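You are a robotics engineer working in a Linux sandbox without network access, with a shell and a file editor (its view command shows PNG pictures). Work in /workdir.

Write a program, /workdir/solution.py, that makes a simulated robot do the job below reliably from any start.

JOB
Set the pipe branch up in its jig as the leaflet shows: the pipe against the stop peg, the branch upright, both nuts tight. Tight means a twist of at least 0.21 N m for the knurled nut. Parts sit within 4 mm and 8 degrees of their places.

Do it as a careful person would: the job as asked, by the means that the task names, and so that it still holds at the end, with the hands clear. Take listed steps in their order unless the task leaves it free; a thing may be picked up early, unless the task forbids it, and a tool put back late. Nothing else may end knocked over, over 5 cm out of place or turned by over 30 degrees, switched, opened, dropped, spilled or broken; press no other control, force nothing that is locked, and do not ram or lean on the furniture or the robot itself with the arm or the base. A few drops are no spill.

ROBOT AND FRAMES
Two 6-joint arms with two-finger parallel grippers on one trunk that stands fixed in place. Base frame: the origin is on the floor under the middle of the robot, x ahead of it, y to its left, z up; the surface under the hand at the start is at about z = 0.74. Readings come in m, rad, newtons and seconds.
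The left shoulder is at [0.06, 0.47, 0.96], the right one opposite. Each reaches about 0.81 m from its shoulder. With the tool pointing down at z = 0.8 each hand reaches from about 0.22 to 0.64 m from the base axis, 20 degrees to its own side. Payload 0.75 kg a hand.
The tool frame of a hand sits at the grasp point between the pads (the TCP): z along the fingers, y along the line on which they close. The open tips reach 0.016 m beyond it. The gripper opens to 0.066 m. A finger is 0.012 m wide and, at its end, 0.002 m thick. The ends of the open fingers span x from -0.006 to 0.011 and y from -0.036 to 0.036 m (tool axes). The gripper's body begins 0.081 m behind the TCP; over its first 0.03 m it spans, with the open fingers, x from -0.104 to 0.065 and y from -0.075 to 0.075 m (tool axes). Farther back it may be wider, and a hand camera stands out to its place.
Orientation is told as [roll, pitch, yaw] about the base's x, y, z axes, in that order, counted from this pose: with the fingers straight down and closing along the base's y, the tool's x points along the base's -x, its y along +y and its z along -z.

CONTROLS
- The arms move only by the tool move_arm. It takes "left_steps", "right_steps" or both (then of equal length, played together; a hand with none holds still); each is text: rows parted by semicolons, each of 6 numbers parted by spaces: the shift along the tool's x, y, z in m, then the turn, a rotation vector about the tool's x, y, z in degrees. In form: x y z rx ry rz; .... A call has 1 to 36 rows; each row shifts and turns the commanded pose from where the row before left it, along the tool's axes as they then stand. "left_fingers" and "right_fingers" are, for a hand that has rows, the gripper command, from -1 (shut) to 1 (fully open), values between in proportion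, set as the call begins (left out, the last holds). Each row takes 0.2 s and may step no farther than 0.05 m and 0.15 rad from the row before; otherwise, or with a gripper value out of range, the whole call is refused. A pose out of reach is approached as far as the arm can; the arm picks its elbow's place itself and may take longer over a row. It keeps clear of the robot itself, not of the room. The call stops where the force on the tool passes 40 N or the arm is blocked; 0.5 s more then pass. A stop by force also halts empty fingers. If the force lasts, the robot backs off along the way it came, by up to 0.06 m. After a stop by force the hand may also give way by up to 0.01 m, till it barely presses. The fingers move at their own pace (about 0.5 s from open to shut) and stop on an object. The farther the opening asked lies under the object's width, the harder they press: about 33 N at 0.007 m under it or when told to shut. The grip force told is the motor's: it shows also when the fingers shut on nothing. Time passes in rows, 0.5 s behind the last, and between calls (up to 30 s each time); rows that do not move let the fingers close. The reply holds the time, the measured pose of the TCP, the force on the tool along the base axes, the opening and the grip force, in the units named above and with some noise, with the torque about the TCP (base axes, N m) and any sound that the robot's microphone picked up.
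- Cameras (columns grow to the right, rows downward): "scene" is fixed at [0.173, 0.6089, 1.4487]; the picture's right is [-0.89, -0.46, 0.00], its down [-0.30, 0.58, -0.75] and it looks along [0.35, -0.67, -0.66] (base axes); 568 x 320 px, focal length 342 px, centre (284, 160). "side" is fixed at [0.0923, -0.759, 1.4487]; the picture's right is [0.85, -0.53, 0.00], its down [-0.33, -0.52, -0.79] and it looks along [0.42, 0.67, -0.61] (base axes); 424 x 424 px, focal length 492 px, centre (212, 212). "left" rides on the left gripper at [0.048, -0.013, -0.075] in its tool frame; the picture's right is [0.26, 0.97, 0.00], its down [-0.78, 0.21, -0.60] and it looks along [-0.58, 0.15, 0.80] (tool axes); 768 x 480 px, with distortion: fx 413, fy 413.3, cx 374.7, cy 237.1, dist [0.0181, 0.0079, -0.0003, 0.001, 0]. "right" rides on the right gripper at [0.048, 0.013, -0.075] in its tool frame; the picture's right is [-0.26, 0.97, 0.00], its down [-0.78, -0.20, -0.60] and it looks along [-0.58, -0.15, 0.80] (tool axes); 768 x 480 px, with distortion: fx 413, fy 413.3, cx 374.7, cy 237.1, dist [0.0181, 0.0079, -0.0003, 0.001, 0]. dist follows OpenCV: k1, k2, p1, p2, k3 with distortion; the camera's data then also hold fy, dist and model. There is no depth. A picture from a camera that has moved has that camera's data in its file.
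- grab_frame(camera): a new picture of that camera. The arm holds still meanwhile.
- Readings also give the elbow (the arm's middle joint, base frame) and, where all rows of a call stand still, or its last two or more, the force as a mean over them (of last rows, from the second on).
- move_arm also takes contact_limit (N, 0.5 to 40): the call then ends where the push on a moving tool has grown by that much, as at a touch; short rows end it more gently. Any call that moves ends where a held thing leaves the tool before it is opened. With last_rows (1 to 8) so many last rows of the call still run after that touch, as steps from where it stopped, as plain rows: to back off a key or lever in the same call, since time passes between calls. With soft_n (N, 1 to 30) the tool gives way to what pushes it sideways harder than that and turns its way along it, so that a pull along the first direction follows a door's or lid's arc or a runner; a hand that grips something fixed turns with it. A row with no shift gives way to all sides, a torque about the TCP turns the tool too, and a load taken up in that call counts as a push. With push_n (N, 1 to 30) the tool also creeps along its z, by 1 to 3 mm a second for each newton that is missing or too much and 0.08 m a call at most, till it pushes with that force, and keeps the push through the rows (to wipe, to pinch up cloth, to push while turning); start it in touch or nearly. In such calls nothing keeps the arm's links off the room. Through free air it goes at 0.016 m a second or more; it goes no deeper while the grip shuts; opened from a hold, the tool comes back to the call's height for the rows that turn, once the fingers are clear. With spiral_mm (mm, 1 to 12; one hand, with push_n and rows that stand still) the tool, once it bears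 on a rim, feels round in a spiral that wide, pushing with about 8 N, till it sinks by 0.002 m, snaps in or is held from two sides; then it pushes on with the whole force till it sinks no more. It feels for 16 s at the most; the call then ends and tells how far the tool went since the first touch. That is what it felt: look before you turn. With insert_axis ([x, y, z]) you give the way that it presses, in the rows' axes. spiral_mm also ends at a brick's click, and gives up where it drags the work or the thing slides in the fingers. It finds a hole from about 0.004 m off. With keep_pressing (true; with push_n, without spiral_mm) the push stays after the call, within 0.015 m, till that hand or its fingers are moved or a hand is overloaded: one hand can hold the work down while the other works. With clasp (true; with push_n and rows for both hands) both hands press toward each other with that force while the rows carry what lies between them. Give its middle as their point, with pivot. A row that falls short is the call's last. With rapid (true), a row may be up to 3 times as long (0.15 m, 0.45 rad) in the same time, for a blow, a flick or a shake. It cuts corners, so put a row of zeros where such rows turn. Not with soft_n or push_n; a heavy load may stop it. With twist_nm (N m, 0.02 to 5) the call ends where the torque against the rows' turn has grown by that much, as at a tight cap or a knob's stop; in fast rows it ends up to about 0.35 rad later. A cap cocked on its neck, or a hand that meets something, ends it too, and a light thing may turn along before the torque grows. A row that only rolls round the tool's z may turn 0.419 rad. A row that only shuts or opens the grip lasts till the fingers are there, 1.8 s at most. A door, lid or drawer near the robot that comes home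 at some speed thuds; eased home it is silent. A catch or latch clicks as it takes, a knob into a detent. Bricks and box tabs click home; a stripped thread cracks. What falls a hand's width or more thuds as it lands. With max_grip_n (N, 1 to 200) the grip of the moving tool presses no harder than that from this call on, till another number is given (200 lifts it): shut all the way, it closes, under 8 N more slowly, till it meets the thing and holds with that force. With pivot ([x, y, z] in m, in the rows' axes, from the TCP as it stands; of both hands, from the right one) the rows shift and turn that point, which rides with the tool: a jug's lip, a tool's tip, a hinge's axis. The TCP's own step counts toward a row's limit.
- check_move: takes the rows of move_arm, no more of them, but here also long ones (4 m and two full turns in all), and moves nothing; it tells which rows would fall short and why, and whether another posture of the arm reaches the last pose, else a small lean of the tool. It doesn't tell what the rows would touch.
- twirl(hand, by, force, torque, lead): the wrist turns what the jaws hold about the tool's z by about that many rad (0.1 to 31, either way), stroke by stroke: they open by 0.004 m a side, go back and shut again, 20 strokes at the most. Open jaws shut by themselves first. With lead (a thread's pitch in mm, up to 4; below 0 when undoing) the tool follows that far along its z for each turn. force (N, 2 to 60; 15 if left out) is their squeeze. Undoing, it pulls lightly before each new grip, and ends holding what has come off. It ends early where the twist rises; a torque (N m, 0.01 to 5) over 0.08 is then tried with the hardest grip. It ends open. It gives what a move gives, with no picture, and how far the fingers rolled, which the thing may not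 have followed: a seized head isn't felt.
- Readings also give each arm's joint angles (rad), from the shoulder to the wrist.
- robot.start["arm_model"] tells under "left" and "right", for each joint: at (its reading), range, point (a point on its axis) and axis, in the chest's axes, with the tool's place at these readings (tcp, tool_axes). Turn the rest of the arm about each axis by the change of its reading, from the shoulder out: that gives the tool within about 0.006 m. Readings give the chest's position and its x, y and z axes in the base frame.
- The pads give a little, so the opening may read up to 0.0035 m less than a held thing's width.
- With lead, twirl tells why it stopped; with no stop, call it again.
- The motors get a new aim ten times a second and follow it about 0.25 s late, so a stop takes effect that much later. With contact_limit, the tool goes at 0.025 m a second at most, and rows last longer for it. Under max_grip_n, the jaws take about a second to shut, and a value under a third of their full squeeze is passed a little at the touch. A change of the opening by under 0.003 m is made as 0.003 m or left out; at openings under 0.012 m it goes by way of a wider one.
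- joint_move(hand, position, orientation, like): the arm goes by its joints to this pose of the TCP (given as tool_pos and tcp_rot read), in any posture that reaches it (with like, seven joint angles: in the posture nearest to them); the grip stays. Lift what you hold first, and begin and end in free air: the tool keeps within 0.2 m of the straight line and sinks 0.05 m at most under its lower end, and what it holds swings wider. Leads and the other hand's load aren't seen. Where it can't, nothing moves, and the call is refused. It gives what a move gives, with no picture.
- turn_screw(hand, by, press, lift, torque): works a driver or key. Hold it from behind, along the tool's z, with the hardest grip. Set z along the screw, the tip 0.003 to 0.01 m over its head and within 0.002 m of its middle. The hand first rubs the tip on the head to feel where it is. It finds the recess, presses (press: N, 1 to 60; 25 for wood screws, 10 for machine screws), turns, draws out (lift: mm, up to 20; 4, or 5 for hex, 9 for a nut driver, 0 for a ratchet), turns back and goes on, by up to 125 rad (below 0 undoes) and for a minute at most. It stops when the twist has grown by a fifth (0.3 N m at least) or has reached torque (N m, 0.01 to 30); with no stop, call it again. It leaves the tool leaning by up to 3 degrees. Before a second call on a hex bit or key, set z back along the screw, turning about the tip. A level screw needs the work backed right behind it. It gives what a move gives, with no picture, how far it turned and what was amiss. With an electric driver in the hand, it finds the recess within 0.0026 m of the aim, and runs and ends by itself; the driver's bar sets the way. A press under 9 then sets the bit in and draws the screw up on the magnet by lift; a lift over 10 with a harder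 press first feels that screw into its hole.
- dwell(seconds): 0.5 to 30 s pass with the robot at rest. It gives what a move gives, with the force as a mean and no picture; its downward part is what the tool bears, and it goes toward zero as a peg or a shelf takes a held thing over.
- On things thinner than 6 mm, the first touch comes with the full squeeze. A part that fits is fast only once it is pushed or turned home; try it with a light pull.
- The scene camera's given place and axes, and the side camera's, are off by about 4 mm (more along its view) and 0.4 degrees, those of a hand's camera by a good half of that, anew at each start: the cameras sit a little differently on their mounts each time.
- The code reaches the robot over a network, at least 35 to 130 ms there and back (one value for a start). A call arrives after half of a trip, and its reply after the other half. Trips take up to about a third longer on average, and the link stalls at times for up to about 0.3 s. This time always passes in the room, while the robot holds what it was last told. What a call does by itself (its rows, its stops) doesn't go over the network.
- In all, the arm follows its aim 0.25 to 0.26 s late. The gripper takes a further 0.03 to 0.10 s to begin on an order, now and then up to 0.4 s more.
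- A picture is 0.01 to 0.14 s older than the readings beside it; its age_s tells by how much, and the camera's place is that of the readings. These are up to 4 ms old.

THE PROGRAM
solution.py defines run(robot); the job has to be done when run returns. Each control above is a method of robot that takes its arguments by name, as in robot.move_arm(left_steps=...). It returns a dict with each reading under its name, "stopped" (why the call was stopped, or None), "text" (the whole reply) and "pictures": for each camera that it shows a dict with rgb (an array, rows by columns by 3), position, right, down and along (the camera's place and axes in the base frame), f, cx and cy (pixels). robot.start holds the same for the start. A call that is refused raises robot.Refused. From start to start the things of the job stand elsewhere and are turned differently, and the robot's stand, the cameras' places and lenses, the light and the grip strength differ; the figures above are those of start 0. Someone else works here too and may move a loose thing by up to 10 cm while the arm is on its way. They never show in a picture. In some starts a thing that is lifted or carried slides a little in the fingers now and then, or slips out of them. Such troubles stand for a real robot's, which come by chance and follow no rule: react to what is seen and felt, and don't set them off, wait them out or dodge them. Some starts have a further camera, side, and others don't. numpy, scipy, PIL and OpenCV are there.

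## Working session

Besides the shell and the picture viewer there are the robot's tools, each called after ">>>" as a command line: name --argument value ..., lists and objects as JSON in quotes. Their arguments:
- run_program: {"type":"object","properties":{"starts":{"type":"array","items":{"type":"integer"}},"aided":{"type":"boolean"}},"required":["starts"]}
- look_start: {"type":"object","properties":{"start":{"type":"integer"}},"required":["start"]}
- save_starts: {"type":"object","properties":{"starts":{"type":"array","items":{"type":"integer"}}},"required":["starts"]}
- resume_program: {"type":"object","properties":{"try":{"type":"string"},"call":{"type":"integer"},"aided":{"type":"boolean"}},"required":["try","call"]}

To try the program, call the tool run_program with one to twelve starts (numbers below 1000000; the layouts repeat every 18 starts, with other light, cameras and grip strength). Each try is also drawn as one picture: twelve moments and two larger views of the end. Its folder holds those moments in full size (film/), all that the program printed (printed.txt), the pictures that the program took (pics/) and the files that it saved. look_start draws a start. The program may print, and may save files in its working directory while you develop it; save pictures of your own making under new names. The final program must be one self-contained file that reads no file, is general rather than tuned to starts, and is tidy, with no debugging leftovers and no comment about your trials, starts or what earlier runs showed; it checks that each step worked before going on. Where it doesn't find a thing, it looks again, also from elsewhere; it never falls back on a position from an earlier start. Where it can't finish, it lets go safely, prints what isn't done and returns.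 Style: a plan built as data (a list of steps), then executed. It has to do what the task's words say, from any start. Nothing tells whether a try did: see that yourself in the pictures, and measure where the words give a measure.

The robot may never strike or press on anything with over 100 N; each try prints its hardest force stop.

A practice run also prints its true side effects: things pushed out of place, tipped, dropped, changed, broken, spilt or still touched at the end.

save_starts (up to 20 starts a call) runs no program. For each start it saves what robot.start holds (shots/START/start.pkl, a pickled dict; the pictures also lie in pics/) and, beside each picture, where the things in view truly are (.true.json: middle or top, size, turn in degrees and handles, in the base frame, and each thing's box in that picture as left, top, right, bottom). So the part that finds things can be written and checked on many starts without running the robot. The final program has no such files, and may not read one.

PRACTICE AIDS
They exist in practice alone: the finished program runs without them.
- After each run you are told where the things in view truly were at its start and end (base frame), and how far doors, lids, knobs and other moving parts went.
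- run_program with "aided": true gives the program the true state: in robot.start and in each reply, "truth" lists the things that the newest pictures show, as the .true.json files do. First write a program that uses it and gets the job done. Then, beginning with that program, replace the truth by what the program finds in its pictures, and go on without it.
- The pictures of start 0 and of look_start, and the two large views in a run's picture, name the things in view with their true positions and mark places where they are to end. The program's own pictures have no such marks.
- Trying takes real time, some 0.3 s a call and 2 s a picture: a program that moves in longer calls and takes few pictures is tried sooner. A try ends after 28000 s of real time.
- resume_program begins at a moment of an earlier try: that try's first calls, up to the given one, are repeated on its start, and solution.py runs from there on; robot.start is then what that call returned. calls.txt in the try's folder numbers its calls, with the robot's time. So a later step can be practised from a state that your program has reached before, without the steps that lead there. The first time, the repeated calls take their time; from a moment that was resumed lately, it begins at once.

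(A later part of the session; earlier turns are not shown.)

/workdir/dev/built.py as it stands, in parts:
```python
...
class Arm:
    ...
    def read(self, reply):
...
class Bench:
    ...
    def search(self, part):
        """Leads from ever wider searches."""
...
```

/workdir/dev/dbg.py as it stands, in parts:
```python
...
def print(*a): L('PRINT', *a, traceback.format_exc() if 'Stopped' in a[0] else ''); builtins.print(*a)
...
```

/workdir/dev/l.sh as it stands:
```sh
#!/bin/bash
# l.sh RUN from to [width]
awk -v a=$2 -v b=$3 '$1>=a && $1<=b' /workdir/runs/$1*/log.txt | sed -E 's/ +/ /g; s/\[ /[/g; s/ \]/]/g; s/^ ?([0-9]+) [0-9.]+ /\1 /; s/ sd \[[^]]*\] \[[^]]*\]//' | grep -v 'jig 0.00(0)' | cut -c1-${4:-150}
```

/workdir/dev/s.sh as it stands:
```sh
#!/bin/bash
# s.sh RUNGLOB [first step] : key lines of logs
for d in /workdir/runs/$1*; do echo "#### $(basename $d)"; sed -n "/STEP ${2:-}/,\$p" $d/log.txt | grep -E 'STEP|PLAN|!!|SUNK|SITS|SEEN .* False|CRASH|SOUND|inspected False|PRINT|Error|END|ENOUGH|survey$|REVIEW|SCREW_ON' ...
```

```bash
cd /workdir; for s in 38 42 44 45 50 51 52 53 54; do echo "## $s"; grep -E '!!|STOPPED|SOUND|REVIEW|inspected False|SITS False|survey$|real .* cpu' runs/038_start$s/log.txt | grep -v STEP | grep -v "torque" | sed -E 's/ +/ /g' | cut -c1-170; done
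```

```text
## 38
 4 11.1 survey
 801 1758.7 REVIEW [] 0.7/0.7 0.7/0.4 0.9/0.1 0.9/0.8 2.0/0.8 0.7/1.8 1.2/2.4 0.6/0.8 0.6/0.7 1.8/1.1 1.5/0.4
 803 1770.0 real 1909 s, cpu 188 s
## 42
 4 11.5 survey
 48 100.8 STOPPED stopped in row 9 (right hand): the held thing left the tool; the commanded pose is now the measured one
 49 101.6 !! glide: the right arm was stopped: stopped in row 9 (right hand): the held thing left the tool; the commanded pose is now the measured one
 49 101.6 !! pick: the right arm was stopped: stopped in row 9 (right hand): the held thing left the tool; the commanded pose is now the measured one
 217 369.9 !! pick: the fingers did not close on the pipe
 261 440.8 SITS False [-0.4 -2.2 58.4] h-89.9 l8.2 | truth drilled pipe [ 0. -3. 59.] err [-0.4 0.8 -0.6] yaw -90.0 tilt 9
 278 476.6 !! pick: the right arm cannot lift its load
 350 582.2 !! set_fingers: the right arm was stopped: it does not get where it is told to
 350 582.2 !! let_go: the right arm was stopped: it does not get where it is told to
 350 582.2 !! insert: the right arm was stopped: it does not get where it is told to
 410 690.8 STOPPED stopped in row 7 (right hand): the held thing left the tool; the commanded pose is now the measured one
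 411 691.6 !! go: the right arm was stopped: stopped in row 7 (right hand): the held thing left the tool; the commanded pose is now the measured one
 411 691.6 !! bring: the right arm was stopped: stopped in row 7 (right hand): the held thing left the tool; the commanded pose is now the measured one
 411 691.6 !! insert: the right arm was stopped: stopped in row 7 (right hand): the held thing left the tool; the commanded pose is now the measured one
 419 705.6 inspected False [-90.8 -36.4 94.4] h-13.9 l1.1 | truth drilled pipe [ 0. -0. 58.] err [-90.5 -36.5 51.4] yaw -90.0 tilt 0
 473 790.5 STOPPED stopped in row 9 (right hand): the held thing left the tool; the commanded pose is now the measured one
 474 791.4 !! glide: the right arm was stopped: stopped in row 9 (right hand): the held thing left the tool; the commanded pose is now the measured one
 474 791.4 !! pick: the right arm was stopped: stopped in row 9 (right hand): the held thing left the tool; the commanded pose is now the measured one
 956 2025.4 REVIEW [] 0.6/0.7 0.5/0.7 0.6/0.6 1.3/0.3 0.9/0.9 0.6/0.7 0.6/0.8 0.5/1.0 0.4/0.3 1.8/2.2 1.0/0.1
 958 2037.2 real 2166 s, cpu 215 s
## 44
 4 11.6 survey
 84 161.2 !! pick: the vee block is no longer where it was
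 92 175.7 inspected False [-172.1 -38.7 -0.4] h-125.4 l0.2 | truth vee block [-114. 41. 17.] err [-58.1 -79.7 -0.4] yaw 144.0 tilt 0
 853 1830.1 REVIEW [] 0.4/0.3 0.5/0.7 1.4/2.5 0.7/0.4 1.6/0.8 0.3/0.6 1.1/0.5 0.6/1.2 0.7/1.0 0.6/0.8 1.0/0.4
 855 1836.3 real 2060 s, cpu 195 s
## 45
 4 11.6 survey
 774 1657.2 REVIEW [] 1.0/0.9 1.9/1.0 0.4/0.2 1.3/0.4 1.0/0.6 0.7/0.9 0.9/1.1 0.7/1.5 0.5/0.7 0.4/0.6 0.8/0.3
 776 1668.7 real 1828 s, cpu 185 s
## 50
 4 11.6 survey
 94 175.9 !! creep: something is in the way of the right hand
 94 175.9 !! bring: something is in the way of the right hand
 94 175.9 !! insert: something is in the way of the right hand
 127 243.4 STOPPED stopped in row 8 (right hand): the held thing left the tool; the commanded pose is now the measured one
 128 244.2 !! go: the right arm was stopped: stopped in row 8 (right hand): the held thing left the tool; the commanded pose is now the measured one
 128 244.2 !! bring: the right arm was stopped: stopped in row 8 (right hand): the held thing left the tool; the commanded pose is now the measured one
 128 244.2 !! insert: the right arm was stopped: stopped in row 8 (right hand): the held thing left the tool; the commanded pose is now the measured one
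 136 261.0 inspected False [-88.3 -43.3 281.5] h-179.9 l0.5 | truth vee block [ 0. -98. 33.] err [-88.4 54.6 265.5] yaw -90.0 tilt 0
 142 271.1 survey
 284 502.1 STOPPED stopped in row 9 (right hand): the held thing left the tool; the commanded pose is now the measured one
 285 503.0 !! glide: the right arm was stopped: stopped in row 9 (right hand): the held thing left the tool; the commanded pose is now the measured one
 285 503.0 !! pick: the right arm was stopped: stopped in row 9 (right hand): the held thing left the tool; the commanded pose is now the measured one
 310 546.9 !! creep: something is in the way of the left hand
 310 546.9 !! pick: something is in the way of the left hand
 329 586.1 STOPPED stopped in row 17 (left hand): the held thing left the tool; the commanded pose is now the measured one
 330 586.9 !! go: the left arm was stopped: stopped in row 17 (left hand): the held thing left the tool; the commanded pose is now the measured one
 330 586.9 !! bring: the left arm was stopped: stopped in row 17 (left hand): the held thing left the tool; the commanded pose is now the measured one
 330 586.9 !! set_down: the left arm was stopped: stopped in row 17 (left hand): the held thing left the tool; the commanded pose is now the measured one
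 920 1980.6 REVIEW [] 0.3/0.5 0.6/0.6 1.3/1.7 0.4/0.6 1.7/0.7 0.9/0.8 1.0/0.6 0.6/0.4 0.7/0.6 1.0/0.1 0.8/0.2
 922 1985.9 real 2047 s, cpu 227 s
## 51
 4 11.2 survey
 48 98.1 STOPPED stopped in row 9 (right hand): the held thing left the tool; the commanded pose is now the measured one
 49 98.8 !! go: the right arm was stopped: stopped in row 9 (right hand): the held thing left the tool; the commanded pose is now the measured one
 49 98.8 !! bring: the right arm was stopped: stopped in row 9 (right hand): the held thing left the tool; the commanded pose is now the measured one
 49 98.8 !! insert: the right arm was stopped: stopped in row 9 (right hand): the held thing left the tool; the commanded pose is now the measured one
 57 112.6 inspected False [ 50.1 -196.6 33.7] h140.4 l178.7 | truth vee block [ 57. -203. 17.] err [-7.1 6. -0.3] yaw -116.0 tilt 0
 107 189.0 inspected False [ 122.1 -153.5 0. ] h-107.3 l0.0 | truth vee block [ 57. -203. 17.] err [65.1 49.5 0. ] yaw -116.0 tilt 0
 111 196.2 inspected False [ 60.4 -214.4 12. ] h132.5 l90.0 | truth vee block [ 57. -203. 17.] err [15.9 0. -5. ] yaw -116.0 tilt 0
 115 203.3 inspected False [ 130.1 -129.1 0. ] h114.2 l0.0 | truth vee block [ 57. -203. 17.] err [73.1 73.9 0. ] yaw -116.0 tilt 0
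 115 203.3 survey
 239 383.4 STOPPED stopped in row 4 (right hand): the held thing left the tool; the commanded pose is now the measured one
 240 384.1 !! go: the right arm was stopped: stopped in row 4 (right hand): the held thing left the tool; the commanded pose is now the measured one
 240 384.1 !! bring: the right arm was stopped: stopped in row 4 (right hand): the held thing left the tool; the commanded pose is now the measured one
 240 384.1 !! set_down: the right arm was stopped: stopped in row 4 (right hand): the held thing left the tool; the commanded pose is now the measured one
 872 1735.1 REVIEW [] 0.5/0.6 1.2/1.1 0.1/0.2 0.4/0.1 1.6/0.6 0.9/0.5 1.2/0.4 1.0/0.9 0.8/0.5 0.8/0.8 0.8/0.2
 874 1746.9 real 1964 s, cpu 191 s
## 52
 4 11.5 survey
 42 94.7 !! pick: the vee block is no longer where it was
 51 108.7 inspected False [-124.4 -93.2 -0.4] h-93.6 l0.1 | truth vee block [-126. -184. 17.] err [ 1.5 90.8 -0.4] yaw 178.0 tilt 0
 813 1790.2 REVIEW [] 0.3/0.6 1.1/1.0 1.4/2.7 1.4/0.7 1.7/1.1 0.5/0.5 0.6/1.1 0.7/0.9 0.4/0.4 0.5/0.5 1.3/0.2
 815 1801.7 real 1962 s, cpu 205 s
## 53
 4 11.1 survey
 697 1590.5 REVIEW [] 0.3/0.4 0.5/0.4 0.9/0.2 1.4/0.4 1.6/0.9 0.6/0.5 1.2/1.2 0.6/0.7 0.6/2.4 1.6/0.6 1.9/0.9
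 699 1601.3 real 1712 s, cpu 152 s
## 54
 4 11.2 survey
 344 541.0 survey
 461 736.5 STOPPED stopped in row 5 (right hand): the held thing left the tool; the commanded pose is now the measured one
 462 737.2 !! go: the right arm was stopped: stopped in row 5 (right hand): the held thing left the tool; the commanded pose is now the measured one
 462 737.2 !! bring: the right arm was stopped: stopped in row 5 (right hand): the held thing left the tool; the commanded pose is now the measured one
 462 737.2 !! insert: the right arm was stopped: stopped in row 5 (right hand): the held thing left the tool; the commanded pose is now the measured one
 470 750.1 inspected False [-126.1 40.4 122.1] h2.0 l0.7 
 910 1881.7 REVIEW [] 0.6/0.2 0.0/0.8 0.4/0.9 1.0/0.2 0.5/0.3 0.8/1.3 1.7/1.0 0.5/1.3 0.6/0.2 1.2/1.1 0.8/0.3
 912 1892.8 real 2050 s, cpu 205 s
```

```bash
cd /workdir; for s in 38 42 44 45 50 51 52 53 54; do echo "## $s"; python - <<E
import re
L=open('runs/038_start$s/log.txt').read().split('===== STEP')
for b in L:
    if ' nut ' in b.split('\n')[0]:
        o=[]
        for l in b.split('\n'):
            m=re.search(r'NUT circle 0->(-\d+) at (-?[\d.]+) Mz (-?[\d.]+) (.*?) \[.* w ([\d.]+)',l)
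            if m: o.append('%s/%s M%s%s'%(m[2],m[1],m[3],'' if m[4]=='None' else '*'+''.join(re.findall(r'([\d.]+) N m',m[4]))))
        y=re.findall(r'truth knurled nut \[([^]]*)\].*yaw (-?[\d.]+)',b)
        print(len(o),' | '.join(o[-7:]), [float(a[1]) for a in y[-7:]])
E
done
```

```text
## 38
33 -74.6/-75 M0.07 | -75.1/-75 M0.07 | -74.1/-75 M0.25 | -4.1/-75 M-0.02* | -4.8/-34 M0.15* | -6.1/-34 M0.01* | -6.6/-34 M0.16* [58.0, -2.0, -3.0, -3.0, -3.0, -3.0, -3.0]
33 -75.0/-75 M0.07 | -74.9/-75 M0.07 | -75.2/-75 M0.03 | -74.2/-75 M0.36 | -14.1/-34 M0.10* | -17.9/-34 M-0.01* | -34.0/-34 M0.17 [91.0, 161.0, 32.0, 30.0, 29.0, 29.0, 29.0]
## 42
32 -74.5/-75 M0.06 | -75.0/-75 M-0.03 | -74.9/-75 M0.05 | -74.2/-75 M0.30 | -24.2/-34 M0.11* | -33.5/-34 M0.22 | -34.0/-34 M0.07 [156.0, -134.0, 157.0, 149.0, 138.0, 138.0, 138.0]
33 -75.1/-75 M0.07 | -74.8/-75 M0.05 | -75.0/-75 M0.09 | -74.1/-75 M0.32 | -17.7/-34 M0.11* | -34.0/-34 M0.12 | -34.1/-34 M0.18 [93.0, 151.0, 61.0, 60.0, 59.0, 59.0, 59.0]
## 44
33 -75.1/-75 M0.08 | -75.1/-75 M0.07 | -74.4/-75 M0.14 | -25.9/-75 M0.02* | -0.2/-34 M0.06* | -0.1/-34 M0.06* | -0.7/-34 M0.07* [55.0, -26.0, -27.0, -27.0, -28.0, -28.0, -28.0]
32 -74.9/-75 M0.12 | -74.9/-75 M0.05 | -75.1/-75 M0.06 | -73.3/-75 M0.56 | -10.2/-34 M0.09* | -10.5/-34 M0.12* | -10.7/-34 M0.10* [-21.0, 40.0, -25.0, -25.0, -25.0, -25.0, -25.0]
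## 45
32 -75.0/-75 M0.10 | -75.0/-75 M0.09 | -74.6/-75 M0.10 | -73.7/-75 M0.39 | -15.1/-34 M0.24* | -19.4/-34 M-0.11* | -18.9/-34 M0.15* [-94.0, -34.0, -106.0, -109.0, -109.0, -109.0, -109.0]
32 -75.0/-75 M0.08 | -74.8/-75 M0.05 | -74.8/-75 M0.09 | -74.0/-75 M0.34 | -1.3/-34 M0.03* | -17.9/-34 M-0.07* | -19.1/-34 M0.02* [161.0, -137.0, 150.0, 148.0, 146.0, 146.0, 146.0]
## 50
32 -74.6/-75 M0.02 | -74.7/-75 M0.02 | -74.5/-75 M0.05 | -68.2/-75 M0.02* | -17.0/-34 M0.01* | -17.0/-34 M-0.04* | -20.9/-34 M-0.03* [-59.0, 1.0, -75.0, -76.0, -78.0, -78.0, -78.0]
33 -74.5/-75 M0.06 | -74.8/-75 M0.08 | -74.7/-75 M0.12 | -8.7/-75 M0.14* | -1.4/-34 M0.09* | -0.7/-34 M-0.06* | -1.1/-34 M0.07* [150.0, 67.0, 66.0, 65.0, 63.0, 63.0, 63.0]
## 51
33 -74.7/-75 M0.12 | -74.7/-75 M0.11 | -74.9/-75 M0.18 | -16.0/-75 M0.19* | -19.5/-34 M0.03* | -23.0/-34 M-0.06* | -25.4/-34 M0.12* [-47.0, -137.0, -140.0, -142.0, -143.0, -143.0, -143.0]
33 -75.1/-75 M0.04 | -74.9/-75 M0.01 | -74.0/-75 M0.18 | -9.7/-75 M0.00* | -7.6/-34 M0.01* | -11.5/-34 M-0.02* | -13.0/-34 M0.02* [-76.0, -158.0, -158.0, -160.0, -160.0, -160.0, -160.0]
## 52
32 -74.4/-75 M0.06 | -74.9/-75 M0.05 | -74.7/-75 M0.05 | -73.7/-75 M0.34 | -15.8/-34 M0.06* | -16.1/-34 M0.04* | -16.4/-34 M0.02* [-28.0, 32.0, -44.0, -45.0, -46.0, -46.0, -46.0]
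33 -74.5/-75 M0.07 | -75.0/-75 M0.06 | -74.9/-75 M0.07 | -72.8/-75 M0.07* | -9.8/-34 M0.10* | -9.9/-34 M0.02* | -14.3/-34 M0.16* [62.0, 133.0, 20.0, 20.0, 18.0, 18.0, 18.0]
## 53
33 -74.9/-75 M0.11 | -75.3/-75 M0.10 | -74.6/-75 M0.08 | -21.9/-75 M0.09* | -19.8/-34 M0.01* | -23.4/-34 M0.10* | -24.0/-34 M-0.04* [166.0, 74.0, 71.0, 69.0, 68.0, 68.0, 68.0]
32 -75.0/-75 M0.04 | -74.8/-75 M0.03 | -74.8/-75 M0.08 | -73.5/-75 M0.35 | -12.2/-34 M0.07* | -33.6/-34 M0.16 | -15.8/-34 M0.04* [-72.0, -11.0, -86.0, -88.0, -88.0, -88.0, -88.0]
## 54
40 -60.0/-60 M0.06 | -59.6/-60 M0.19 | -59.7/-60 M0.29 | -2.3/-60 M-0.05* | -2.9/-34 M-0.05* | -11.2/-34 M0.06* | -11.6/-34 M0.08* [46.0, 44.0, 42.0, 34.0, 33.0, 33.0, 33.0]
32 -75.1/-75 M0.05 | -74.6/-75 M0.05 | -74.8/-75 M0.04 | -73.7/-75 M0.49 | -10.3/-34 M0.04* | -11.0/-34 M0.05* | -10.4/-34 M-0.04* [65.0, 126.0, 50.0, 50.0, 49.0, 49.0, 49.0]
```

View /workdir/runs/038_start51/film.png

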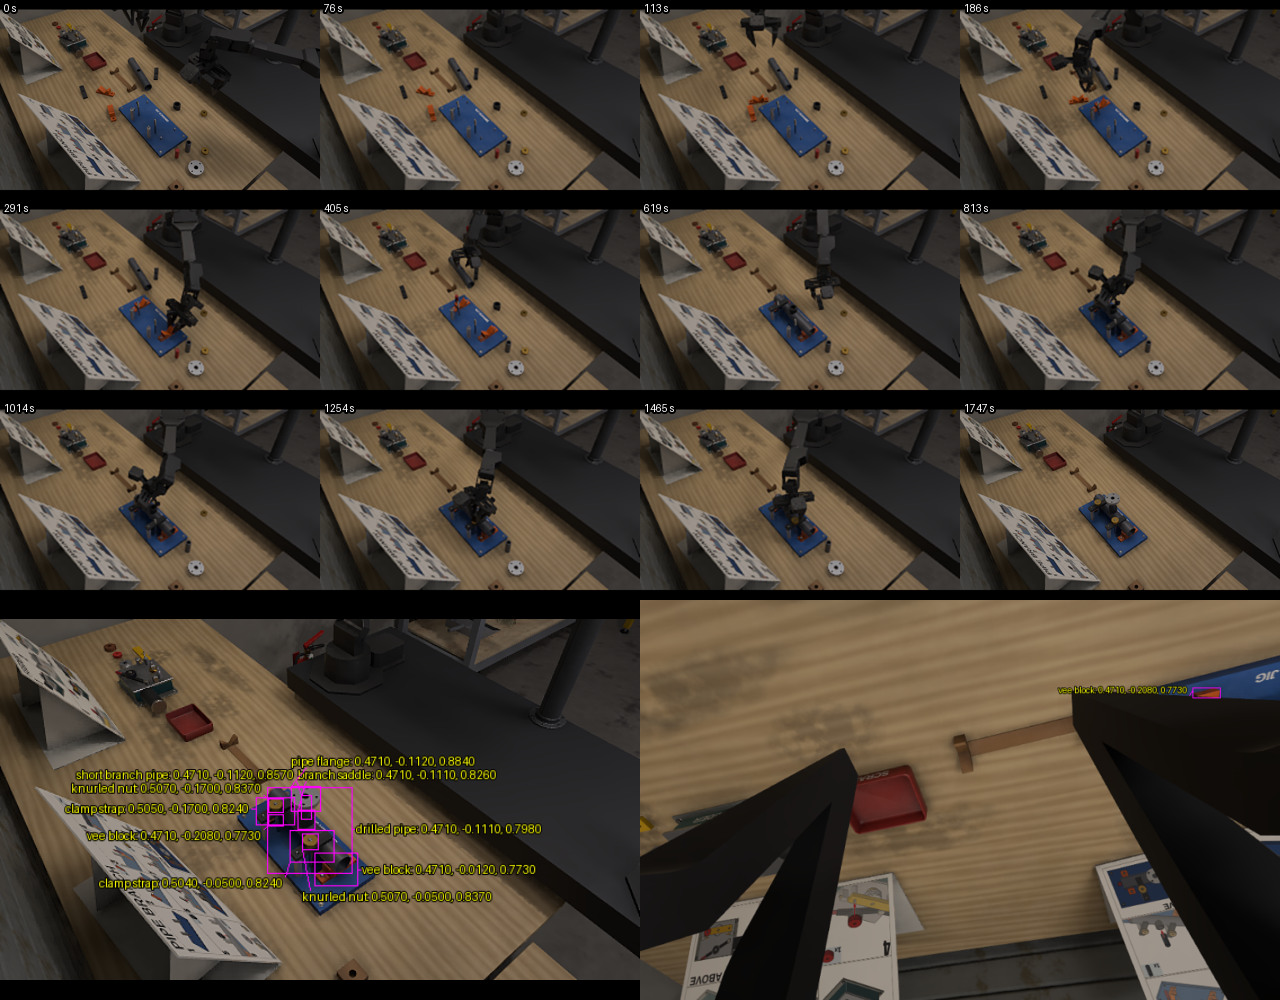

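```bash
cd /workdir; grep -E "(SITS|SEEN).*(peg)" runs/038_start51/log.txt | cut -c1-200; dev/s.sh 038_start50 | head -70; dev/l.sh 038_start50 84 100 200
```

```text
 224  354.7  SITS True [   0.4 -128.5    1.6] h-89.8 l0.5 | truth stop peg [   0. -129.   33.] err [ 0.6  0.3 -0.5] yaw 16.0 tilt 0
 867 1722.7   SEEN stop peg False [   0.4 -128.4    1.6] h-89.8 l0.6 | truth stop peg [   0. -129.   33.] err [ 0.6  0.3 -0.4] yaw 11.0 tilt 0
 872 1735.1   SEEN stop peg True [  -0.1 -128.6    2. ] h-89.8 l0.2 | truth stop peg [   0. -129.   33.] err [ 0.   0.4 -0. ] yaw 11.0 tilt 0
#### 038_start50
33 STEP 0 right vee block
38 PLAN right final c2.2 w24 [122. -167.5 14.1] tilt22 roll0 > [17. -98. 31.] tilt22 roll0
67 SUNK [-0.4 0.4 -0.3] Fz 8.1
73 SITS True [-0.1 -97.5 16.4] h0.2 l0.6 T[0. -98. 33.] yaw -90.0 tilt 0
73 STEP 1 left vee block
77 PLAN right final c6.1 w24 [-113.5 -133.1 14.5] tilt23 roll0 > [-17. 98. 31.] tilt22 roll0
94 !! creep: something is in the way of the right hand
106 SUNK [1.3 0. 0.5] Fz 5.9
114 PLAN right final c8.2 w24 [-111.9 -133. 14.7] tilt23 roll0 > [-17. 98. 31.] tilt22 roll0
128 !! go: the right arm was stopped: stopped in row 8 (right hand): the held thing left the tool
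136 inspected False [-88.3 -43.3 281.5] h-179.9 l0.5 T[0. -98. 33.] yaw -90.0 tilt 0
142 survey
175 PLAN left relay c12.9 w52 [-128. 204.6 11.5] tilt37 roll-0 > [-163.5 190.7 24. ] tilt52 roll0
199 SUNK [0.3 -0.3 -0.8] Fz 7.2
207 PLAN left final c2.8 w24 [-150. 181.4 14.4] tilt23 roll-0 > [-17. 98. 31.] tilt22 roll0
232 SUNK [1.5 0.3 0.7] Fz 5.9
238 SITS True [-0.2 98.3 16.6] h-0.1 l0.4 T[0. 98. 33.] yaw 90.0 tilt 0
238 STEP 2 stop peg
242 PLAN left relay c5.5 w16 [101.1 217.5 42. ] tilt15 roll-0 > [-144.3 110.9 42. ] tilt15 roll0
265 SUNK [1.6 -2.7 -0.3] Fz 7.0
273 PLAN right final c0.2 w16 [-142.6 107.5 42. ] tilt8 roll0 > [-0. -128.6 44. ] tilt8 roll0
285 !! glide: the right arm was stopped: stopped in row 9 (right hand): the held thing left the tool
293 PLAN left relay c16.2 w16 [-170.6 141.7 7.9] tilt0 roll-0 > [-164.6 180. 8. ] tilt0 roll0
310 !! creep: something is in the way of the left hand
318 PLAN left relay c17.7 w16 [-180.2 153.4 8.1] tilt1 roll-0 > [-164.6 165. 8. ] tilt0 roll0
330 !! go: the left arm was stopped: stopped in row 17 (left hand): the held thing left the tool
338 PLAN right relay c13.5 w16 [-158.8 168.8 10.9] tilt37 roll-0 > [-183.9 -151.8 42. ] tilt52 roll0
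360 SUNK [0.2 0.8 0.5] Fz 7.9
368 PLAN right final c0.2 w16 [-182.5 -150.2 42. ] tilt0 roll0 > [-0. -128.6 44. ] tilt0 roll0
394 SUNK [-0.2 -0.1 -0.4] Fz 8.9
400 SITS True [0. -128.8 2.6] h45.0 l0.3 T[0. -129. 33.] yaw -80.0 tilt 0
400 STEP 3 pipe
404 PLAN right final c5.2 w42 [46.3 -326.4 27.9] tilt10 roll2 > [0. -1.1 57.9] tilt8 roll0
429 SUNK [0. -0. -0.2] Fz 6.4
434 SITS True [0.4 -1.7 58.4] h90.0 l0.3 T[0. -1. 58.] yaw 90.0 tilt 0
434 STEP 4 saddle
439 PLAN left final c1.3 w34 [160.5 350.7 18.4] tilt30 roll0 > [0.3 -0.6 89.5] tilt30 roll0
468 SUNK [0.6 -2.4 -0.2] Fz 8.2
473 SITS True [0.7 -2.9 70.6] h89.8 l0.4 T[0. -3. 86.] yaw -91.0 tilt 0
473 STEP 5 right strap
478 PLAN right final c1.3 w22 [15.4 -241. 7.9] tilt0 roll-0 > [41.6 -60. 86.8] tilt0 roll0
508 SUNK [-0.3 1. 0.5] Fz 11.0
514 SITS True [34. -59.9 80.1] h-0.4 l1.0 T[34. -60. 84.] yaw -90.0 tilt 0
514 STEP 6 left strap
518 PLAN right final c3.1 w22 [140.1 -307.4 10.5] tilt30 roll-0 > [25.6 60. 89.8] tilt30 roll0
546 SUNK [0.2 1.6 1.2] Fz 7.6
551 SITS True [33.9 60.6 79.5] h-0.0 l0.1 T[34. 60. 84.] yaw -90.0 tilt 0
551 STEP 7 right nut
556 PLAN left relay c5.6 w30 [-35. 254.3 13. ] tilt0 roll-0 > [-144.3 91.7 13. ] tilt0 roll0
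575 SUNK [0.9 -0.3 0.4] Fz 7.6
582 PLAN right final5 c0.5 w30 [-144.2 89.8 12.9] tilt0 roll-0 > [36.1 -60. 101.6] tilt0 roll0
607 SUNK [-0. -0. 0.5] Fz 9.3
697 SITS True [36.2 -60. 89. ] h0.0 l0.2 T[36. -60. 97.] yaw -78.0 tilt 0
697 STEP 8 left nut
702 PLAN left final5 c1.7 w30 [24.6 289.4 13.2] tilt30 roll-0 > [36.1 60. 101.6] tilt30 roll0
733 SUNK [-0.1 0.7 1.2] Fz 7.0
826 SITS True [36. 60. 89.] h-0.0 l0.2 T[36. 60. 97.] yaw 63.0 tilt 0
826 STEP 9 branch pipe
834 PLAN left final c3.0 w21 [154.4 137.5 40. ] tilt37 roll0 > [0.3 -2. 127.3] tilt38 roll0
861 SUNK [1.8 -1.3 1.5] Fz 9.9
869 SITS True [0.1 -1.2 88.7] h14.5 l0.2 T[0. -1. 117.] yaw 1.0 tilt 0
869 STEP 10 flange
877 PLAN right final c0.2 w58 [-147.9 -18.6 13.1] tilt7 roll-0 > [-0.7 -0.2 148.3] tilt8 roll0
908 SUNK [0.9 1.4 0.5] Fz 7.1
916 SITS True [0.3 -1.6 135.9] h0.2 l0.7 T[0. -1. 144.] yaw 90.0 tilt 0
920 REVIEW [] 0.3/0.5 0.6/0.6 1.3/1.7 0.4/0.6 1.7/0.7 0.9/0.8 1.0/0.6 0.6/0.4 0.7/0.6 1.0/0.1 0.8/0.2
922 PRINT The pipe branch is set up in its jig. 
922 END
 922 1985.9  real 2047 s, cpu 227 s
84 fingers 0 grip 32.9 -> [-115.1 -133.6 15.5] tilt22 roll0 lag [1.4 0.9 2.] F [1.5 0.7 7.] w 23.5
85 glide to [-115.1 -133.6 55.5] tilt22 roll0 -> [-114.2 -133.6 56.] tilt22 roll0 lag [8.8 7.8 25.1] F [0.1 -0.1 -5.6] w 23.5
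86 [86] jig 0.75(144) step [0.2 -0.2 0.6] [-0. -0. -0.]
86 [86] vee block 0.72(307) step [0.2 0. 0.6] [0.1 -0.1 -0.5] -> [-124.8 -145.5 41.1] h-132.2 l0.0
86 load True [-124.8 -145.5 41.1] h-132.2 l0.0 | truth vee block [-125. -145. 58.] err [0.2 -0.5 0.1] yaw 138.0 tilt 0
86 INSERT
86 BRING
88 go right [-16.1 97.9 75.] tilt22 roll0 -> [-17.1 100.4 72.8] tilt22 roll-0 lag [3.6 3.7 16.2] F [-5.8 -9.9 -3.2] w 23.5 q [57.2 62.9 34.1 -15.7 71. -117.8]
89 [89] jig 0.88(58) step [1.9 0.4 0.] [0. -0.2 0.]
89 [89] vee block 0.76(316) step [0. 0. -0.] [0. -0. 0.] -> [-3.1 100.3 55.2] h0.4 l7.8
89 load True [-3.1 100.3 55.2] h0.4 l7.8 | truth vee block [-2. 100. 72.] err [1.2 0.2 0.] yaw -90.0 tilt 8
90 hover 12 over [-16.6 97.9 46.] tilt30 roll0 -> [-17.1 98.4 38.8] tilt30 roll0 lag [7.3 12.8 64.1] F [11.8 18.5 -7.7] w 23.5 miss 1 -36 13 -9 1 3
91 [91] jig 0.84(128) step [1. -0.1 0.5] [-0. 0. -0.]
91 [91] vee block 0.69(300) step [-0.2 0.1 -0.3] [0.1 0.2 -0.1] -> [0.3 97.6 23.] h0.0 l2.8
91 load True [0.3 97.6 23.] h0.0 l2.8 | truth vee block [-1. 98. 39.] err [0.5 -0.3 0.9] yaw -90.0 tilt 3
92 inch (-13 0 0 51 4 -42)>(-9 -8 8 38 -10 -18) [-17.9 97.8 37.1] tilt28 roll-1 lag [6.2 10.9 60.5] F [14.2 18.7 -11.5] w 23.5
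93 inch (-5 0 0 17 7 -24)>(-5 -4 -3 23 2 -30) [-18. 98.2 38.7] tilt27 roll-1 lag [6. 8.6 57.8] F [11.9 15.1 -15.] w 23.8
94 inch (-2 0 0 2 8 -5)>(-2 -5 12 0 -11 -1) [-17.4 97.6 38.2] tilt27 roll-1 lag [6. 6.8 56.7] F [19.7 28.6 -12.3] w 23.5
94 !! creep: something is in the way of the right hand
94 !! bring: something is in the way of the right hand
94 !! insert: something is in the way of the right hand
94 FREE_HAND
95 fingers None grip 33.6 -> [-18. 97.1 38.] tilt27 roll-1 lag [6.3 6.9 56.3] F [14. 19.7 -14.9] w 23.8
96 glide to [-18. 97.1 68.] tilt27 roll-1 -> [-18. 97.2 67.8] tilt27 roll-1 lag [6.3 9.8 49.5] F [0.6 1.3 -5.6] w 23.5
96 SET_DOWN
96 BRING
97 go right [-113.8 -133.4 44.] tilt27 roll0 -> [-110.9 -134.4 45.5] tilt27 roll0 lag [-1.2 2.2 1.5] F [2. 1.7 -1.] w 23.5 q [41.9 43.4 79.9 2.5 82.9 -4.5]
98 [98] jig 0.74(155) step [0.1 -0.5 0.4] [-0.1 -0. -0.]
98 [98] vee block 0.73(307) step [1. -0. 0.1] [0.6 -3.5 -0.8] -> [-122.4 -147.5 29.3] h-132.9 l3.2
98 load True [-122.4 -147.5 29.3] h-132.9 l3.2 | truth vee block [-122. -147. 46.] err [0.2 0.2 0.2] yaw 137.0 tilt 3
99 hover 12 over [-113.8 -133.3 14.8] tilt24 roll1 -> [-108.8 -127.7 26.6] tilt22 roll0 lag [5.9 6.7 23.1] F [5.2 5.1 -5.] w 23.5 miss -2 -1 4 1 2 1
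100 [100] jig 0.84(118) step [0. -0. 0.2] [-0. -0. -0.]
100 [100] vee block 0.71(307) step [0. 0. -0.1] [0.1 -0.2 -0.1] -> [-118.9 -140.1 9.7] h-131.8 l1.7
100 load True [-118.9 -140.1 9.7] h-131.8 l1.7 | truth vee block [-119. -140. 26.] err [-0.3 -0.4 0.7] yaw 138.0 tilt 2
```

```bash
cd /workdir; dev/s.sh 038_start42 3 | head -48; dev/l.sh 038_start42 205 218 200
```

```text
#### 038_start42
204 STEP 3 pipe
208 PLAN right final c10.5 w42 [-78.9 -412.5 22.1] tilt13 roll11 > [-0. -1.1 57.9] tilt21 roll20
217 !! pick: the fingers did not close on the pipe
225 PLAN right final c9.4 w42 [-88.4 -412.8 21.4] tilt26 roll-13 > [0. -1.1 57.9] tilt25 roll10
252 SUNK [0. 0.9 0.1] Fz 7.8
261 SEEN pipe False [-0.4 -2.2 58.4] h-89.9 l8.2 T[0. -3. 59.] yaw -90.0 tilt 9
261 SITS False [-0.4 -2.2 58.4] h-89.9 l8.2 T[0. -3. 59.] yaw -90.0 tilt 9
265 PLAN right final c15.0 w42 [-0.1 -2.4 58.4] tilt29 roll19 > [0. -1.1 57.9] tilt25 roll10
278 !! pick: the right arm cannot lift its load
296 SUNK [-0.3 1.8 1.2] Fz 6.3
303 PLAN right final c15.5 w42 [-0.1 -14.2 58.5] tilt31 roll22 > [-0. -13.1 57.9] tilt25 roll10
337 SUNK [-0.3 2. 3.7] Fz 6.1
350 !! set_fingers: the right arm was stopped: it does not get where it is told to
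359 SITS True [0. 0.2 58.2] h-90.1 l0.1 T[0. -0. 58.] yaw -90.0 tilt 0
359 STEP 4 saddle
364 PLAN left relay c8.5 w34 [133.6 160. 17.2] tilt37 roll-0 > [-212.3 -121.1 18.5] tilt38 roll0
389 SUNK [0.6 -1.1 -0. ] Fz 6.0
397 PLAN right final c1.0 w34 [-212.4 -122. 17.5] tilt22 roll0 > [-0. -0.8 89.5] tilt22 roll0
411 !! go: the right arm was stopped: stopped in row 7 (right hand): the held thing left the tool
419 inspected False [-90.8 -36.4 94.4] h-13.9 l1.1 T[0. -0. 58.] yaw -90.0 tilt 0
429 PLAN right final c0.8 w34 [-150.7 -73.3 18.3] tilt22 roll-0 > [-0. -0.8 89.5] tilt22 roll0
456 SUNK [2. -0.1 0.1] Fz 6.7
461 SITS True [0.9 -0.8 71.2] h89.8 l2.6 T[1. -1. 86.] yaw 89.0 tilt 3
461 STEP 5 right strap
465 PLAN right relay c7.8 w22 [87.8 -347.1 8. ] tilt1 roll-1 > [-216.7 -128.1 8. ] tilt0 roll0
474 !! glide: the right arm was stopped: stopped in row 9 (right hand): the held thing left the tool
482 PLAN right relay c8.1 w22 [90.3 -343.6 8.2] tilt0 roll0 > [-148.7 -34.3 8. ] tilt0 roll0
504 SUNK [1.7 0.6 1.4] Fz 7.5
512 PLAN right final c2.0 w22 [-156.6 -47.8 10. ] tilt23 roll-1 > [25.6 -60. 88.3] tilt22 roll0
542 SUNK [0.3 0.9 -0.1] Fz 7.7
547 SITS True [33.6 -59.4 79.9] h-0.2 l0.8 T[34. -59. 84.] yaw -90.0 tilt 0
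547 STEP 6 left strap
551 PLAN right relay c11.3 w22 [138.7 -262.2 10.9] tilt30 roll0 > [-212.6 -129. 11. ] tilt30 roll0
571 SUNK [2.4 0.6 1.7] Fz 6.1
579 PLAN left final c2.4 w22 [-211.1 -112.4 11.1] tilt30 roll-0 > [25.6 60. 88.3] tilt30 roll0
619 SUNK [0.1 -1.6 0.2] Fz 6.2
624 SITS True [34.6 59.5 79.1] h0.1 l0.2 T[34. 59. 84.] yaw -90.0 tilt 0
624 STEP 7 right nut
628 PLAN right final5 c1.2 w30 [-192. 57.4 13. ] tilt22 roll-0 > [36.1 -60. 101.6] tilt22 roll0
656 SUNK [1. -0.4 0.1] Fz 9.2
742 SITS True [36.1 -60.1 89.2] h-0.0 l0.2 T[36. -60. 97.] yaw 138.0 tilt 0
742 STEP 8 left nut
747 PLAN left final5 c1.5 w30 [0.3 325.6 12.7] tilt30 roll-0 > [36.1 60. 101.6] tilt30 roll0
773 SUNK [-0.9 -0.8 0.7] Fz 10.7
861 SITS True [36.1 60. 89. ] h-0.0 l0.1 T[36. 60. 97.] yaw 59.0 tilt 0
861 STEP 9 branch pipe
869 PLAN left final c1.3 w21 [-24.9 236.8 39.7] tilt30 roll0 > [0.4 0.3 127.3] tilt30 roll0
205 go right [-155.7 -341.4 234.9] tilt8 roll0 -> [-154.8 -342.4 233.7] tilt8 roll-0 lag [-0.1 -0.2 10.3] F [3.9 1.7 0.7] w 65.9 q [24.7 -6.9 113.4 -6.9 69.5 57.8]
207 go right [-171.4 -460.7 234.9] tilt8 roll0 -> [-171.1 -460.6 235.7] tilt8 roll-0 lag [-0.2 -0.5 6.2] F [4. 0.6 0.3] w 65.9 q [-3.8 -15.3 121.5 6.2 67.8 -45.]
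208 [208] jig 0.67(95) step [1.3 -0.3 0.2] [0. -0. -0.1]
208 [206] pipe 0.50(204) step [1.2 -1.6 -0.4] [-2.4 0.3 -0.6] -> [-78.5 -411.9 21.5] h90.4 l7.9
208 [208] pipe 0.45(216) step [-1.2 1. 0.4] [1.3 -0.1 0.3] -> [-78.9 -412.5 22.1] h90.6 l8.7
208 [206] pipe 0.50(203) step [0.6 -0.7 -0.5] [-0.9 0.2 -0.2] -> [-78.5 -411.9 21.5] h90.4 l7.9
208 [208] pipe 0.46(215) step [-1.1 1.1 0.5] [1.4 -0.2 0.3] -> [-78.9 -412.5 22.1] h90.6 l8.8
208 credible True edges 0.74
208 inspected True [-78.9 -412.5 22.1] h90.6 l8.8 | truth drilled pipe [-81. -412. 22.] err [2.1 -0.5 0.1] yaw 91.0 tilt 10
208 PLAN right final c10.5 w42 [-78.9 -412.5 22.1] tilt13 roll11 > [-0. -1.1 57.9] tilt21 roll20 goal [0. -1.1 57.9] h90.0 l0.0
208 PICK
209 go right [-92.3 -421.7 90.1] tilt13 roll11 -> [-92. -420.2 90.] tilt14 roll11 lag [0.2 0.5 0.2] F [0.3 0.5 1.2] w 56.0 q [1.1 10.7 124.1 14.1 34.8 77.1]
210 [210] pipe 0.61(287) step [-0.1 -0.8 -0.9] [-0.4 0.4 0.] -> [-78.6 -412.4 21.4] h90.7 l8.4
211 glide to [-84.5 -416.2 50.6] tilt14 roll12 -> [-86.5 -415.2 49.2] tilt13 roll11 lag [3.1 0.2 2.] F [-1.6 -0.6 0.9] w 56.0
212 [212] pipe 0.66(359) step [0.2 0.1 0.8] [0.8 -0.3 0.] -> [-78.5 -412.3 22.1] h90.7 l9.2
213 hover 6 over [-78.5 -412.3 22.1] tilt13 roll11 -> [-74.5 -411.4 29.4] tilt14 roll12 lag [6.6 1.1 2.8] F [-2.4 -1.1 1.1] w 56.0 miss -2 2 4 6 -4 -7
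214 inch (-2 14 0 1 3 -3)>(-2 14 0 14 -11 -18) [-74.6 -411.7 24.6] tilt14 roll12 lag [4.1 0.1 2.5] F [-4.5 -1.4 2.5] w 56.3
215 inch (-0 0 0 -11 12 13)>(0 4 -3 -10 11 13) [-76.5 -412. 23.1] tilt13 roll11 lag [3.2 0.2 3.2] F [-1.7 -0.2 1.5] w 56.0
216 inch (-1 2 0 -4 7 2)>(0 2 0 -5 7 7) [-78.3 -412.1 22.1] tilt13 roll10 lag [2.7 -0.2 2.4] F [-1.2 -0.7 1.8] w 56.0
216 crept 0.3 -0.1
217 fingers 0 grip 21.7 -> [-76.2 -412.2 22.9] tilt13 roll11 lag [0.8 0.2 2.] F [-1.4 0.1 3.3] w 49.0
217 !! pick: the fingers did not close on the pipe
217 FREE_HAND
218 fingers None grip 22.5 -> [-75.3 -412.2 23.4] tilt13 roll11 lag [0.8 0.2 2.] F [-1.2 -0.6 3.3] w 49.0
218 LET_GO
```

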